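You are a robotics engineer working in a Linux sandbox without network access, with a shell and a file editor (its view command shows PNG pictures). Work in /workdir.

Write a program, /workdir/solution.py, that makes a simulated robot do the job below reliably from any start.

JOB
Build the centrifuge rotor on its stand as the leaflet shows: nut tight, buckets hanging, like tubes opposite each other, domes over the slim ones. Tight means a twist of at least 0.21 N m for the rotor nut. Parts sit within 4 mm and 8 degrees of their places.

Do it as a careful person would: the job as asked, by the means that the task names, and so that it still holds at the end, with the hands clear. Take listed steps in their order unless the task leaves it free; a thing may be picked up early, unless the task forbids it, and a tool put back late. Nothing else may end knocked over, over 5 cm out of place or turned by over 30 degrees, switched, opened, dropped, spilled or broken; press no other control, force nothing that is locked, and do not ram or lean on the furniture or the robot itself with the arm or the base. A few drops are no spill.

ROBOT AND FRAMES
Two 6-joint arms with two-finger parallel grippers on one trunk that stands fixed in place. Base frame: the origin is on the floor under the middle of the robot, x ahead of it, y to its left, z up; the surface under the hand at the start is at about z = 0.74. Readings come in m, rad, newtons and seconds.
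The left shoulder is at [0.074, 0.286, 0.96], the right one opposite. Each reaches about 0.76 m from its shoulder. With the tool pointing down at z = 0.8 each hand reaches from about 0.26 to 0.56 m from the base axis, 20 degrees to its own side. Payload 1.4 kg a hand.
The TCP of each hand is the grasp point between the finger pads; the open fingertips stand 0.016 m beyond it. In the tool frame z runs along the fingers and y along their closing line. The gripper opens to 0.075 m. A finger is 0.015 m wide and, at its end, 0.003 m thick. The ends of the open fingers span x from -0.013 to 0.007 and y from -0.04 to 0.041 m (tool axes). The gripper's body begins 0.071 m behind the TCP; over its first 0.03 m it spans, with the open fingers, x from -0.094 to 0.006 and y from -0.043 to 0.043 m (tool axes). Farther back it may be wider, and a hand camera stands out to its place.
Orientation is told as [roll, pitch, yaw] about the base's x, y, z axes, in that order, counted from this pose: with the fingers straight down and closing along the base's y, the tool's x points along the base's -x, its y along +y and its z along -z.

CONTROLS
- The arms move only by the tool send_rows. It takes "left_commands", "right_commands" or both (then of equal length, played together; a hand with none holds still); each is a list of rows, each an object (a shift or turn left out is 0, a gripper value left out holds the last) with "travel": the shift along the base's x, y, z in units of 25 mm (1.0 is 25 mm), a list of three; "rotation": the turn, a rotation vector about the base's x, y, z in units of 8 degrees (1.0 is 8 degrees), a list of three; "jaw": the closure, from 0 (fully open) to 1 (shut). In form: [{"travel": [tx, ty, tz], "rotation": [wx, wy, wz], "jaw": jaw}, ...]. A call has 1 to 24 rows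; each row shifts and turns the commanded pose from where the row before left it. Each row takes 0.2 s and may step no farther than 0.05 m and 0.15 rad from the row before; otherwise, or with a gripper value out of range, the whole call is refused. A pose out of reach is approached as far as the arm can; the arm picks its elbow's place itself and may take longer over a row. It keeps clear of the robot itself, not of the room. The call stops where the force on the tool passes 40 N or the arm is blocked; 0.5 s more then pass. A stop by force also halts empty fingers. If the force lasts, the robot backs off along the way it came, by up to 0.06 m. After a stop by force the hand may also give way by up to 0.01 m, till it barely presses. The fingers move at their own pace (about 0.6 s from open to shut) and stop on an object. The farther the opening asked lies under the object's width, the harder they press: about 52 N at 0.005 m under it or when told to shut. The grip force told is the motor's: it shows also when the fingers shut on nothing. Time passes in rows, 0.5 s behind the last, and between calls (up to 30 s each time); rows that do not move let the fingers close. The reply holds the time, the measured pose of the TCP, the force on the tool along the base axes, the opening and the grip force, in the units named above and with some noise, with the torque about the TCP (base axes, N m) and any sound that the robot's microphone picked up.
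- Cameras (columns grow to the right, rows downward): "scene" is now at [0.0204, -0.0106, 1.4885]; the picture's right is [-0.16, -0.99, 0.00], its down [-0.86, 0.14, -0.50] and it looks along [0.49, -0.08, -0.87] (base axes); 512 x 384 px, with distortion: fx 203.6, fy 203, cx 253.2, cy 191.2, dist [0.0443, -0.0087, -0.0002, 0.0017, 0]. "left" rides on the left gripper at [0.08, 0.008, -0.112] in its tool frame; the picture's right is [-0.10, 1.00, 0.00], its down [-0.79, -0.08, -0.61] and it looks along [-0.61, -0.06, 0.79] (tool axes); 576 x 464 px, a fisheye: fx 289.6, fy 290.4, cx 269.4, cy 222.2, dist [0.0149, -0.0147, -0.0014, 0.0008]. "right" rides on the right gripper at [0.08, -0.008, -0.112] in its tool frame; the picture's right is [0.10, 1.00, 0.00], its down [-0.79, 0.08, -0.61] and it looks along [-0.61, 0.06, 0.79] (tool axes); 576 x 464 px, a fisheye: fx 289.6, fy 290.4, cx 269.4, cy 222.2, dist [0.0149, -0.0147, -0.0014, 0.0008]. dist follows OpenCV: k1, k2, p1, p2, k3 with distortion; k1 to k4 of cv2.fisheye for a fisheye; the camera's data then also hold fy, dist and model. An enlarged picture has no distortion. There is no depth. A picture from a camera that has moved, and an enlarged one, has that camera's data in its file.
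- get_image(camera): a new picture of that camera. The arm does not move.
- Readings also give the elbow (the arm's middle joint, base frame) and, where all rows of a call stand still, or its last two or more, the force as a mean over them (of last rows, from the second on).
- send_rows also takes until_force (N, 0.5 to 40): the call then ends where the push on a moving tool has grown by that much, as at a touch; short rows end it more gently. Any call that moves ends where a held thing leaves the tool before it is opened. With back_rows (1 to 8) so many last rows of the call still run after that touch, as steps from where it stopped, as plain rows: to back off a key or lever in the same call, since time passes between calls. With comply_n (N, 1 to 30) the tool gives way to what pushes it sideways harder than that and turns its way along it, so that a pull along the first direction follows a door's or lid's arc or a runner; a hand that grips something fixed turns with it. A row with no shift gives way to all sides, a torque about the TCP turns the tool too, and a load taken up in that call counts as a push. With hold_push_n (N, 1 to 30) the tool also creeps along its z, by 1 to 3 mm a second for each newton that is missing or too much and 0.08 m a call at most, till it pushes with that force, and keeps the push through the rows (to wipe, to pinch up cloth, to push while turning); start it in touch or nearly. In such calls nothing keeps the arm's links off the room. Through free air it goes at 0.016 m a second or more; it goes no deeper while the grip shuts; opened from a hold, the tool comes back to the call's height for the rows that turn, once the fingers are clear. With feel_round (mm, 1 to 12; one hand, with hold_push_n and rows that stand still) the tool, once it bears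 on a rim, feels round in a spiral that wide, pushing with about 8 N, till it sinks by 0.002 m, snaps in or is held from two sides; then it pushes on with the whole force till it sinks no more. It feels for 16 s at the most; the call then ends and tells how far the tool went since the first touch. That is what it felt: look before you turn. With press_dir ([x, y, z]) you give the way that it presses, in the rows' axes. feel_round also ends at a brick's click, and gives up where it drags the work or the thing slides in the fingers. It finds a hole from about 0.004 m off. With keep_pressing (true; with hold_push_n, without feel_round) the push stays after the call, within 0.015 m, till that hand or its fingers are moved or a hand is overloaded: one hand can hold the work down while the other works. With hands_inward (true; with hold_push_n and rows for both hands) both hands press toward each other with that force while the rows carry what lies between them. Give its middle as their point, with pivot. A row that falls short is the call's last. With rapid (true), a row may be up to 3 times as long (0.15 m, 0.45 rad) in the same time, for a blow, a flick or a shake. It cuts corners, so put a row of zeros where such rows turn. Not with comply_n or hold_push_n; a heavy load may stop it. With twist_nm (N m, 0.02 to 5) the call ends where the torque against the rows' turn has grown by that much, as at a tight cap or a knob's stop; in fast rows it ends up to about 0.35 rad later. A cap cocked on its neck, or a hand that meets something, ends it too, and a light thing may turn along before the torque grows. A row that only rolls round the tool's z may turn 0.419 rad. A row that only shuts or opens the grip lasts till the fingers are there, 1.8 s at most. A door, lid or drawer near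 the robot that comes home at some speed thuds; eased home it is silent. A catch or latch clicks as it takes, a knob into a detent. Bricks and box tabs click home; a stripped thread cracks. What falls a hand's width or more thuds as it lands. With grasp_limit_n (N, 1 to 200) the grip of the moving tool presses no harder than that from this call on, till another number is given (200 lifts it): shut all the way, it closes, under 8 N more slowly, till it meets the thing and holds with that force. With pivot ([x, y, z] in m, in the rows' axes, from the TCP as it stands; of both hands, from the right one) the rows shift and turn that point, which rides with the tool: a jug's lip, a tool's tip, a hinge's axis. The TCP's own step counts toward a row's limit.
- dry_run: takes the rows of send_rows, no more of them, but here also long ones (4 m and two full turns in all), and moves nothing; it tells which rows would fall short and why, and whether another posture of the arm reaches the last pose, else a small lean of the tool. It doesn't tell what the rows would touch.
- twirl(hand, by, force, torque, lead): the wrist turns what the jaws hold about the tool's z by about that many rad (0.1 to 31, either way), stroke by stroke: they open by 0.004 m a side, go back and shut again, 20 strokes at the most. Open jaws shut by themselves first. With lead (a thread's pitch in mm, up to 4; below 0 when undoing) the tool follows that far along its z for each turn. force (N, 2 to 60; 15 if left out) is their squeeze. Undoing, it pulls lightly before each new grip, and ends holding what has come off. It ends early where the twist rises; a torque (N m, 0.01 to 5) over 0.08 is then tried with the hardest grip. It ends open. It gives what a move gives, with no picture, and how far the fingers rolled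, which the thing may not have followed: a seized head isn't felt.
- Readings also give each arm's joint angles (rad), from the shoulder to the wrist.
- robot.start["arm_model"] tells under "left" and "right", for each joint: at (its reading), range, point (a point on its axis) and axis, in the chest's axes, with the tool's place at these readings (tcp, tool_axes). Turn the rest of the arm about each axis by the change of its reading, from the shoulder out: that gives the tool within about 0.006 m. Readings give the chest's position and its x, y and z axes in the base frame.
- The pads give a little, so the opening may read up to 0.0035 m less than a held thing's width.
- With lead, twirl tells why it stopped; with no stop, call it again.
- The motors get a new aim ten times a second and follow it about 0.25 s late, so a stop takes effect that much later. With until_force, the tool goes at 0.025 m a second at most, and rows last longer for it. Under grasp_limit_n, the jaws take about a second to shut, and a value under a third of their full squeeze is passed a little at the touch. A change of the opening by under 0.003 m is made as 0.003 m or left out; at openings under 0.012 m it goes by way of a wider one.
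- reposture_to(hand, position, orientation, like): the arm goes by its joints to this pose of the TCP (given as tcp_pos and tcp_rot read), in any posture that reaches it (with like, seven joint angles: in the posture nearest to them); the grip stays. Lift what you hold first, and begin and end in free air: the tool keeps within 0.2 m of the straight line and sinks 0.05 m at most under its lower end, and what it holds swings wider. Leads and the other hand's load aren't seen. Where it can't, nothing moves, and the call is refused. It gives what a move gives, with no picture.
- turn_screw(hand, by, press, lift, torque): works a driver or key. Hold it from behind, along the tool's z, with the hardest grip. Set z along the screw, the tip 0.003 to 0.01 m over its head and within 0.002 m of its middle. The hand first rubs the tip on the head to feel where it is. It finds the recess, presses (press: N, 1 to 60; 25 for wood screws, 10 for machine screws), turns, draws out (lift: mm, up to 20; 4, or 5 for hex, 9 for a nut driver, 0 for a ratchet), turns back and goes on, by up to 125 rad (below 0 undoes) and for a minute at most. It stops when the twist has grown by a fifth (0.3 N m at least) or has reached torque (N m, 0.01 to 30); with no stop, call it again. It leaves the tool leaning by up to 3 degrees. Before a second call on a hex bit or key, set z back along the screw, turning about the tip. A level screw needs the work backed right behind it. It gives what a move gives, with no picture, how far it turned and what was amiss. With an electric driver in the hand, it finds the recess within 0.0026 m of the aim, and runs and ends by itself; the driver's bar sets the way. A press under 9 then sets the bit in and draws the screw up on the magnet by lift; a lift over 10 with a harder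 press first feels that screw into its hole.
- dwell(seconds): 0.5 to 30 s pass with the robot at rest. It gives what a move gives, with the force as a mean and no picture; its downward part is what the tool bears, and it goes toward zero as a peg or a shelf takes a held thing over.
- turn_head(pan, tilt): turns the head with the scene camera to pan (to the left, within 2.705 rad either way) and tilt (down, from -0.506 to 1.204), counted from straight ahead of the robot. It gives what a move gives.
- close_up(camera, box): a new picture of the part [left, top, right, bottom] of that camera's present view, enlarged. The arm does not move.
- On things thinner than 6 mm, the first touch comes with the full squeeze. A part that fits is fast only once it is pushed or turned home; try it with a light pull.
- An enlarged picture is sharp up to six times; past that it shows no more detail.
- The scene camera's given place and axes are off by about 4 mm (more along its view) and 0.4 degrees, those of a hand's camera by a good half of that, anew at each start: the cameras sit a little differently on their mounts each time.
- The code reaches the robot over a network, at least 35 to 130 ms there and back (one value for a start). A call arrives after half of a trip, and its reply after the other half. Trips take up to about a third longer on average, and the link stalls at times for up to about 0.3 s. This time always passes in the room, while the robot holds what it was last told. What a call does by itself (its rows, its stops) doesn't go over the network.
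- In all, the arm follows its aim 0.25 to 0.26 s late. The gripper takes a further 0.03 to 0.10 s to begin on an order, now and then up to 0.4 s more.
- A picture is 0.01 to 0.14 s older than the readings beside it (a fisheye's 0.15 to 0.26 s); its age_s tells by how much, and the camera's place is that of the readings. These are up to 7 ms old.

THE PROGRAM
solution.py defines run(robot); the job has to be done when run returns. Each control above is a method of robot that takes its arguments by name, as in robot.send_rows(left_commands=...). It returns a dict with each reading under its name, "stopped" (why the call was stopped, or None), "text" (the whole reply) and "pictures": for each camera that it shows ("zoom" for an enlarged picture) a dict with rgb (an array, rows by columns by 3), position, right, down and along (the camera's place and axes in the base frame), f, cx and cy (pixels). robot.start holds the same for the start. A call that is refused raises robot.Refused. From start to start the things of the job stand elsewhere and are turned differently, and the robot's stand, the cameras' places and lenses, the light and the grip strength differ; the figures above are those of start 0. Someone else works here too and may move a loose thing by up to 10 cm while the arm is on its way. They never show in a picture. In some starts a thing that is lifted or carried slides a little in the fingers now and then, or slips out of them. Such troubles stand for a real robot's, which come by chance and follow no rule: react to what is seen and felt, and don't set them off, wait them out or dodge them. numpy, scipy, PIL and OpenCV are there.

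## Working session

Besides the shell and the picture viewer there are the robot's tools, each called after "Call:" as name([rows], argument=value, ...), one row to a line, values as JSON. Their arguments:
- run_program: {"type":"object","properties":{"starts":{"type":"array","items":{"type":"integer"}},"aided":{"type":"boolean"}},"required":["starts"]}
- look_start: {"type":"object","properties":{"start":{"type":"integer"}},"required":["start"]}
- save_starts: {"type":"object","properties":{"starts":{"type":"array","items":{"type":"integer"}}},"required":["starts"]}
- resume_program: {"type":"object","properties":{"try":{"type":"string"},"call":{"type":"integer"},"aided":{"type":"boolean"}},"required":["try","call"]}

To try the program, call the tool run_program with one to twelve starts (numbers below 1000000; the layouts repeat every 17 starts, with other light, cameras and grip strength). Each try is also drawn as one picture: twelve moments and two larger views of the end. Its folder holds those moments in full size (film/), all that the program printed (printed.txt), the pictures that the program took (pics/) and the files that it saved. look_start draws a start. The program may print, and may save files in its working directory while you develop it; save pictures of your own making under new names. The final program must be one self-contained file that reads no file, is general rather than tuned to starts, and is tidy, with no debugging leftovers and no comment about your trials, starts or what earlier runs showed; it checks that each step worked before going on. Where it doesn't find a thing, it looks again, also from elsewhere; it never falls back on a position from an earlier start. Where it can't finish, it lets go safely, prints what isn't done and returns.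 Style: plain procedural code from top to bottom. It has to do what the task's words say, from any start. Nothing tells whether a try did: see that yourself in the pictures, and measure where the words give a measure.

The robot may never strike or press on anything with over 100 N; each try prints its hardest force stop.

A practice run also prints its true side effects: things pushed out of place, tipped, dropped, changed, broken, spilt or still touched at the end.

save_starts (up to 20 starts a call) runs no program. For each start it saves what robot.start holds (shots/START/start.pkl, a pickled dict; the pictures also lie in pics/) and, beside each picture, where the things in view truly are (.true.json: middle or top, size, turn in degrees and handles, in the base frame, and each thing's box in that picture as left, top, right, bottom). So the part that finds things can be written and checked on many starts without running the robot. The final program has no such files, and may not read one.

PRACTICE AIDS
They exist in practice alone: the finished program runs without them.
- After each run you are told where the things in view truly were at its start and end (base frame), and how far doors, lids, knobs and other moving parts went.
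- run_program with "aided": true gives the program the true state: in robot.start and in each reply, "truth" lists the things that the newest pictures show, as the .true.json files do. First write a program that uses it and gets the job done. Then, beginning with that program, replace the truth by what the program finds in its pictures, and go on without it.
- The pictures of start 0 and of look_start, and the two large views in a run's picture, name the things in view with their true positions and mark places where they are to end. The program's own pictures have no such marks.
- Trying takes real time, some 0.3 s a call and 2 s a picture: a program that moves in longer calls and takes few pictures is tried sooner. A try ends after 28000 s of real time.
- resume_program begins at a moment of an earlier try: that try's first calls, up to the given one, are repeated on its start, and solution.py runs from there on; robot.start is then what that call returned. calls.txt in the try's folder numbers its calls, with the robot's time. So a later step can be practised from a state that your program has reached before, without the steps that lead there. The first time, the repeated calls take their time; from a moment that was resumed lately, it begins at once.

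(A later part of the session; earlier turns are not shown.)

```bash
cd /workdir; cat tools/t_turn2.py | head -40; cat tools/t_det.py
```

```text
from dev import *
import json,glob
def load(f):
    p=json.load(open(f[:-4]+'.json')); p['rgb']=cv2.imread(f)[:,:,::-1].copy(); return p
def resp(pic,pix,nor,win,thr):
    steps=np.arange(-win,win+.1,1.)
    pr=pix[:,None]+nor[:,None]*steps[:,None]
    gx,gy=M.lookup(pic['gx'],pr),M.lookup(pic['gy'],pr); nx,ny=nor.T[:,:,None,None]
    ac,al=np.linalg.norm(gx*nx+gy*ny,axis=2),np.linalg.norm(gy*nx-gx*ny,axis=2)
    v=(ac-1.5*al).max(1).clip(0)
    return v/(v+thr)
def curves(pic,t):
    out=[]
    for a in np.arange(0,180,3):
        tr=dict(t,pose=t['pose']@M.frame([0,0,0],M.turned(np.radians(a))))
        e=M.visible_edges(pic,tr,True)
        if len(e)<8: out.append([0]*4); continue
        L=[M.linearised(pic,tr,e-np.r_[0,0,d*1e-3,0,0,0])[:2] for d in (0,22,34)]
        row=[]
        for win,thr in((1,.01),(2,.01),(2,.02),(1,.03)):
            r=[resp(pic,*l,win,thr) for l in L]
            row.append((r[0]-np.maximum(r[1],r[2])).sum()/np.sqrt(len(e)))
        out.append(row)
    return np.array(out)
for n,k in (('018',15),('018',18),('026',18),('030',16),('025',15),('025',16),('025',17),('025',18)):
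    M.world.update(pickle.load(open('../runs/009_start0/ck/21.pkl','rb')))
    for t in M.world['things']: t.update({k:v for k,v in M.SHAPES[t['kind']].items()})
    t=[t for t in M.world['things'] if t['slot'].start//6-9==k][0]
    t['keyed']=False;t['pose']=M.frame(t['pose'][:3,3])
    pic=M.prepare('left',load(glob.glob('../runs/009_start0/pics/%s_*.png'%n)[0]))
    M.doubt(t,(3,1,0.3,0)); M.fit(pic,[t]); m=t['match']
    C=curves(pic,t); tr={15:-85,18:-92,16:-71,17:-120}[k]; s=''
    for c in C.T:
        i=c.argmax(); far=np.abs(M.wrapped((np.arange(len(c))-i)*3.,180))>14
        s+=' | err %4.0f %.2f/%.2f'%(M.wrapped(i*3-tr,180),c.max(),c[far].max())
    print(n,k,int(pic['f']),s)
from dev import *
import json
def truth(s):
    return truth_things([json.load(open(f'/workdir/shots/{s}/pics/000_{c}.true.json'))['things'] for c in('scene','left','right')])
def report(TT):
    out=[]
    for t in M.world['things'][2:]:
        c=[T for k,T in TT if k==t['kind']]
        if not c: out.append(t['kind'][:2]+'?(%d,%d)'%(t['cs']*10,t['m0']*10)); continue
        T=min(c,key=lambda T:np.linalg.norm(T[:3,3]-t['pose'][:3,3])); d=np.linalg.norm(T[:3,3]-t['pose'][:3,3])*1e3
        out.append(t['kind'][:2]+'%d'%d+('!!' if d>40 else '')+'(%d,%d)'%(t['cs']*10,t['m0']*10)+('/%.0f'%np.degrees(M.wrapped(M.yaw_of(t['pose'])-M.yaw_of(T),t['period'])) if t['keyed'] else ''))
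    return ' '.join(out)
def see(h,p):
    W=M.world; pic=M.prepare(h,p); M.loosen_arm(h,pic['reading'])
    if W['fingers'][h]['doubt'].any(): M.fit(pic,[W['fingers'][h]]); pic=M.prepare(h,p)
    M.fit(pic,W['things']); M.discover(pic); return pic
ims=[]
for s in range(17):
    d=pickle.load(open(f'/workdir/shots/{s}/start.pkl','rb')); M.begin(Fake(d)); t0=time.time()
    for h in M.SIGN: ims.append(overlay(see(h,d['pictures'][h]))[:300])
    print(s,'%.1f'%(time.time()-t0),len(M.world['things'])-2,report(truth(s)))
cv2.imwrite('/workdir/view/a.png',grid(ims[:15],3))
for s in (2,9,15):
    L=pickle.load(open(f'/workdir/runs/008_start{s}/log.pkl','rb')); _,st=pickle.load(open(f'/workdir/runs/008_start{s}/moves.pkl','rb'))
    M.begin(Fake(st)); W=M.world; TT=truth_things([e[3] for e in L])
    for tag,r,pics,_ in L:
        if tag!='survey': continue
        h=list(pics)[0]; W['reply']=r; t0=time.time(); pic=see(h,pics[h])
        print(s,h,'%.1f'%(time.time()-t0),len(W['things'])-2,report(TT))
```

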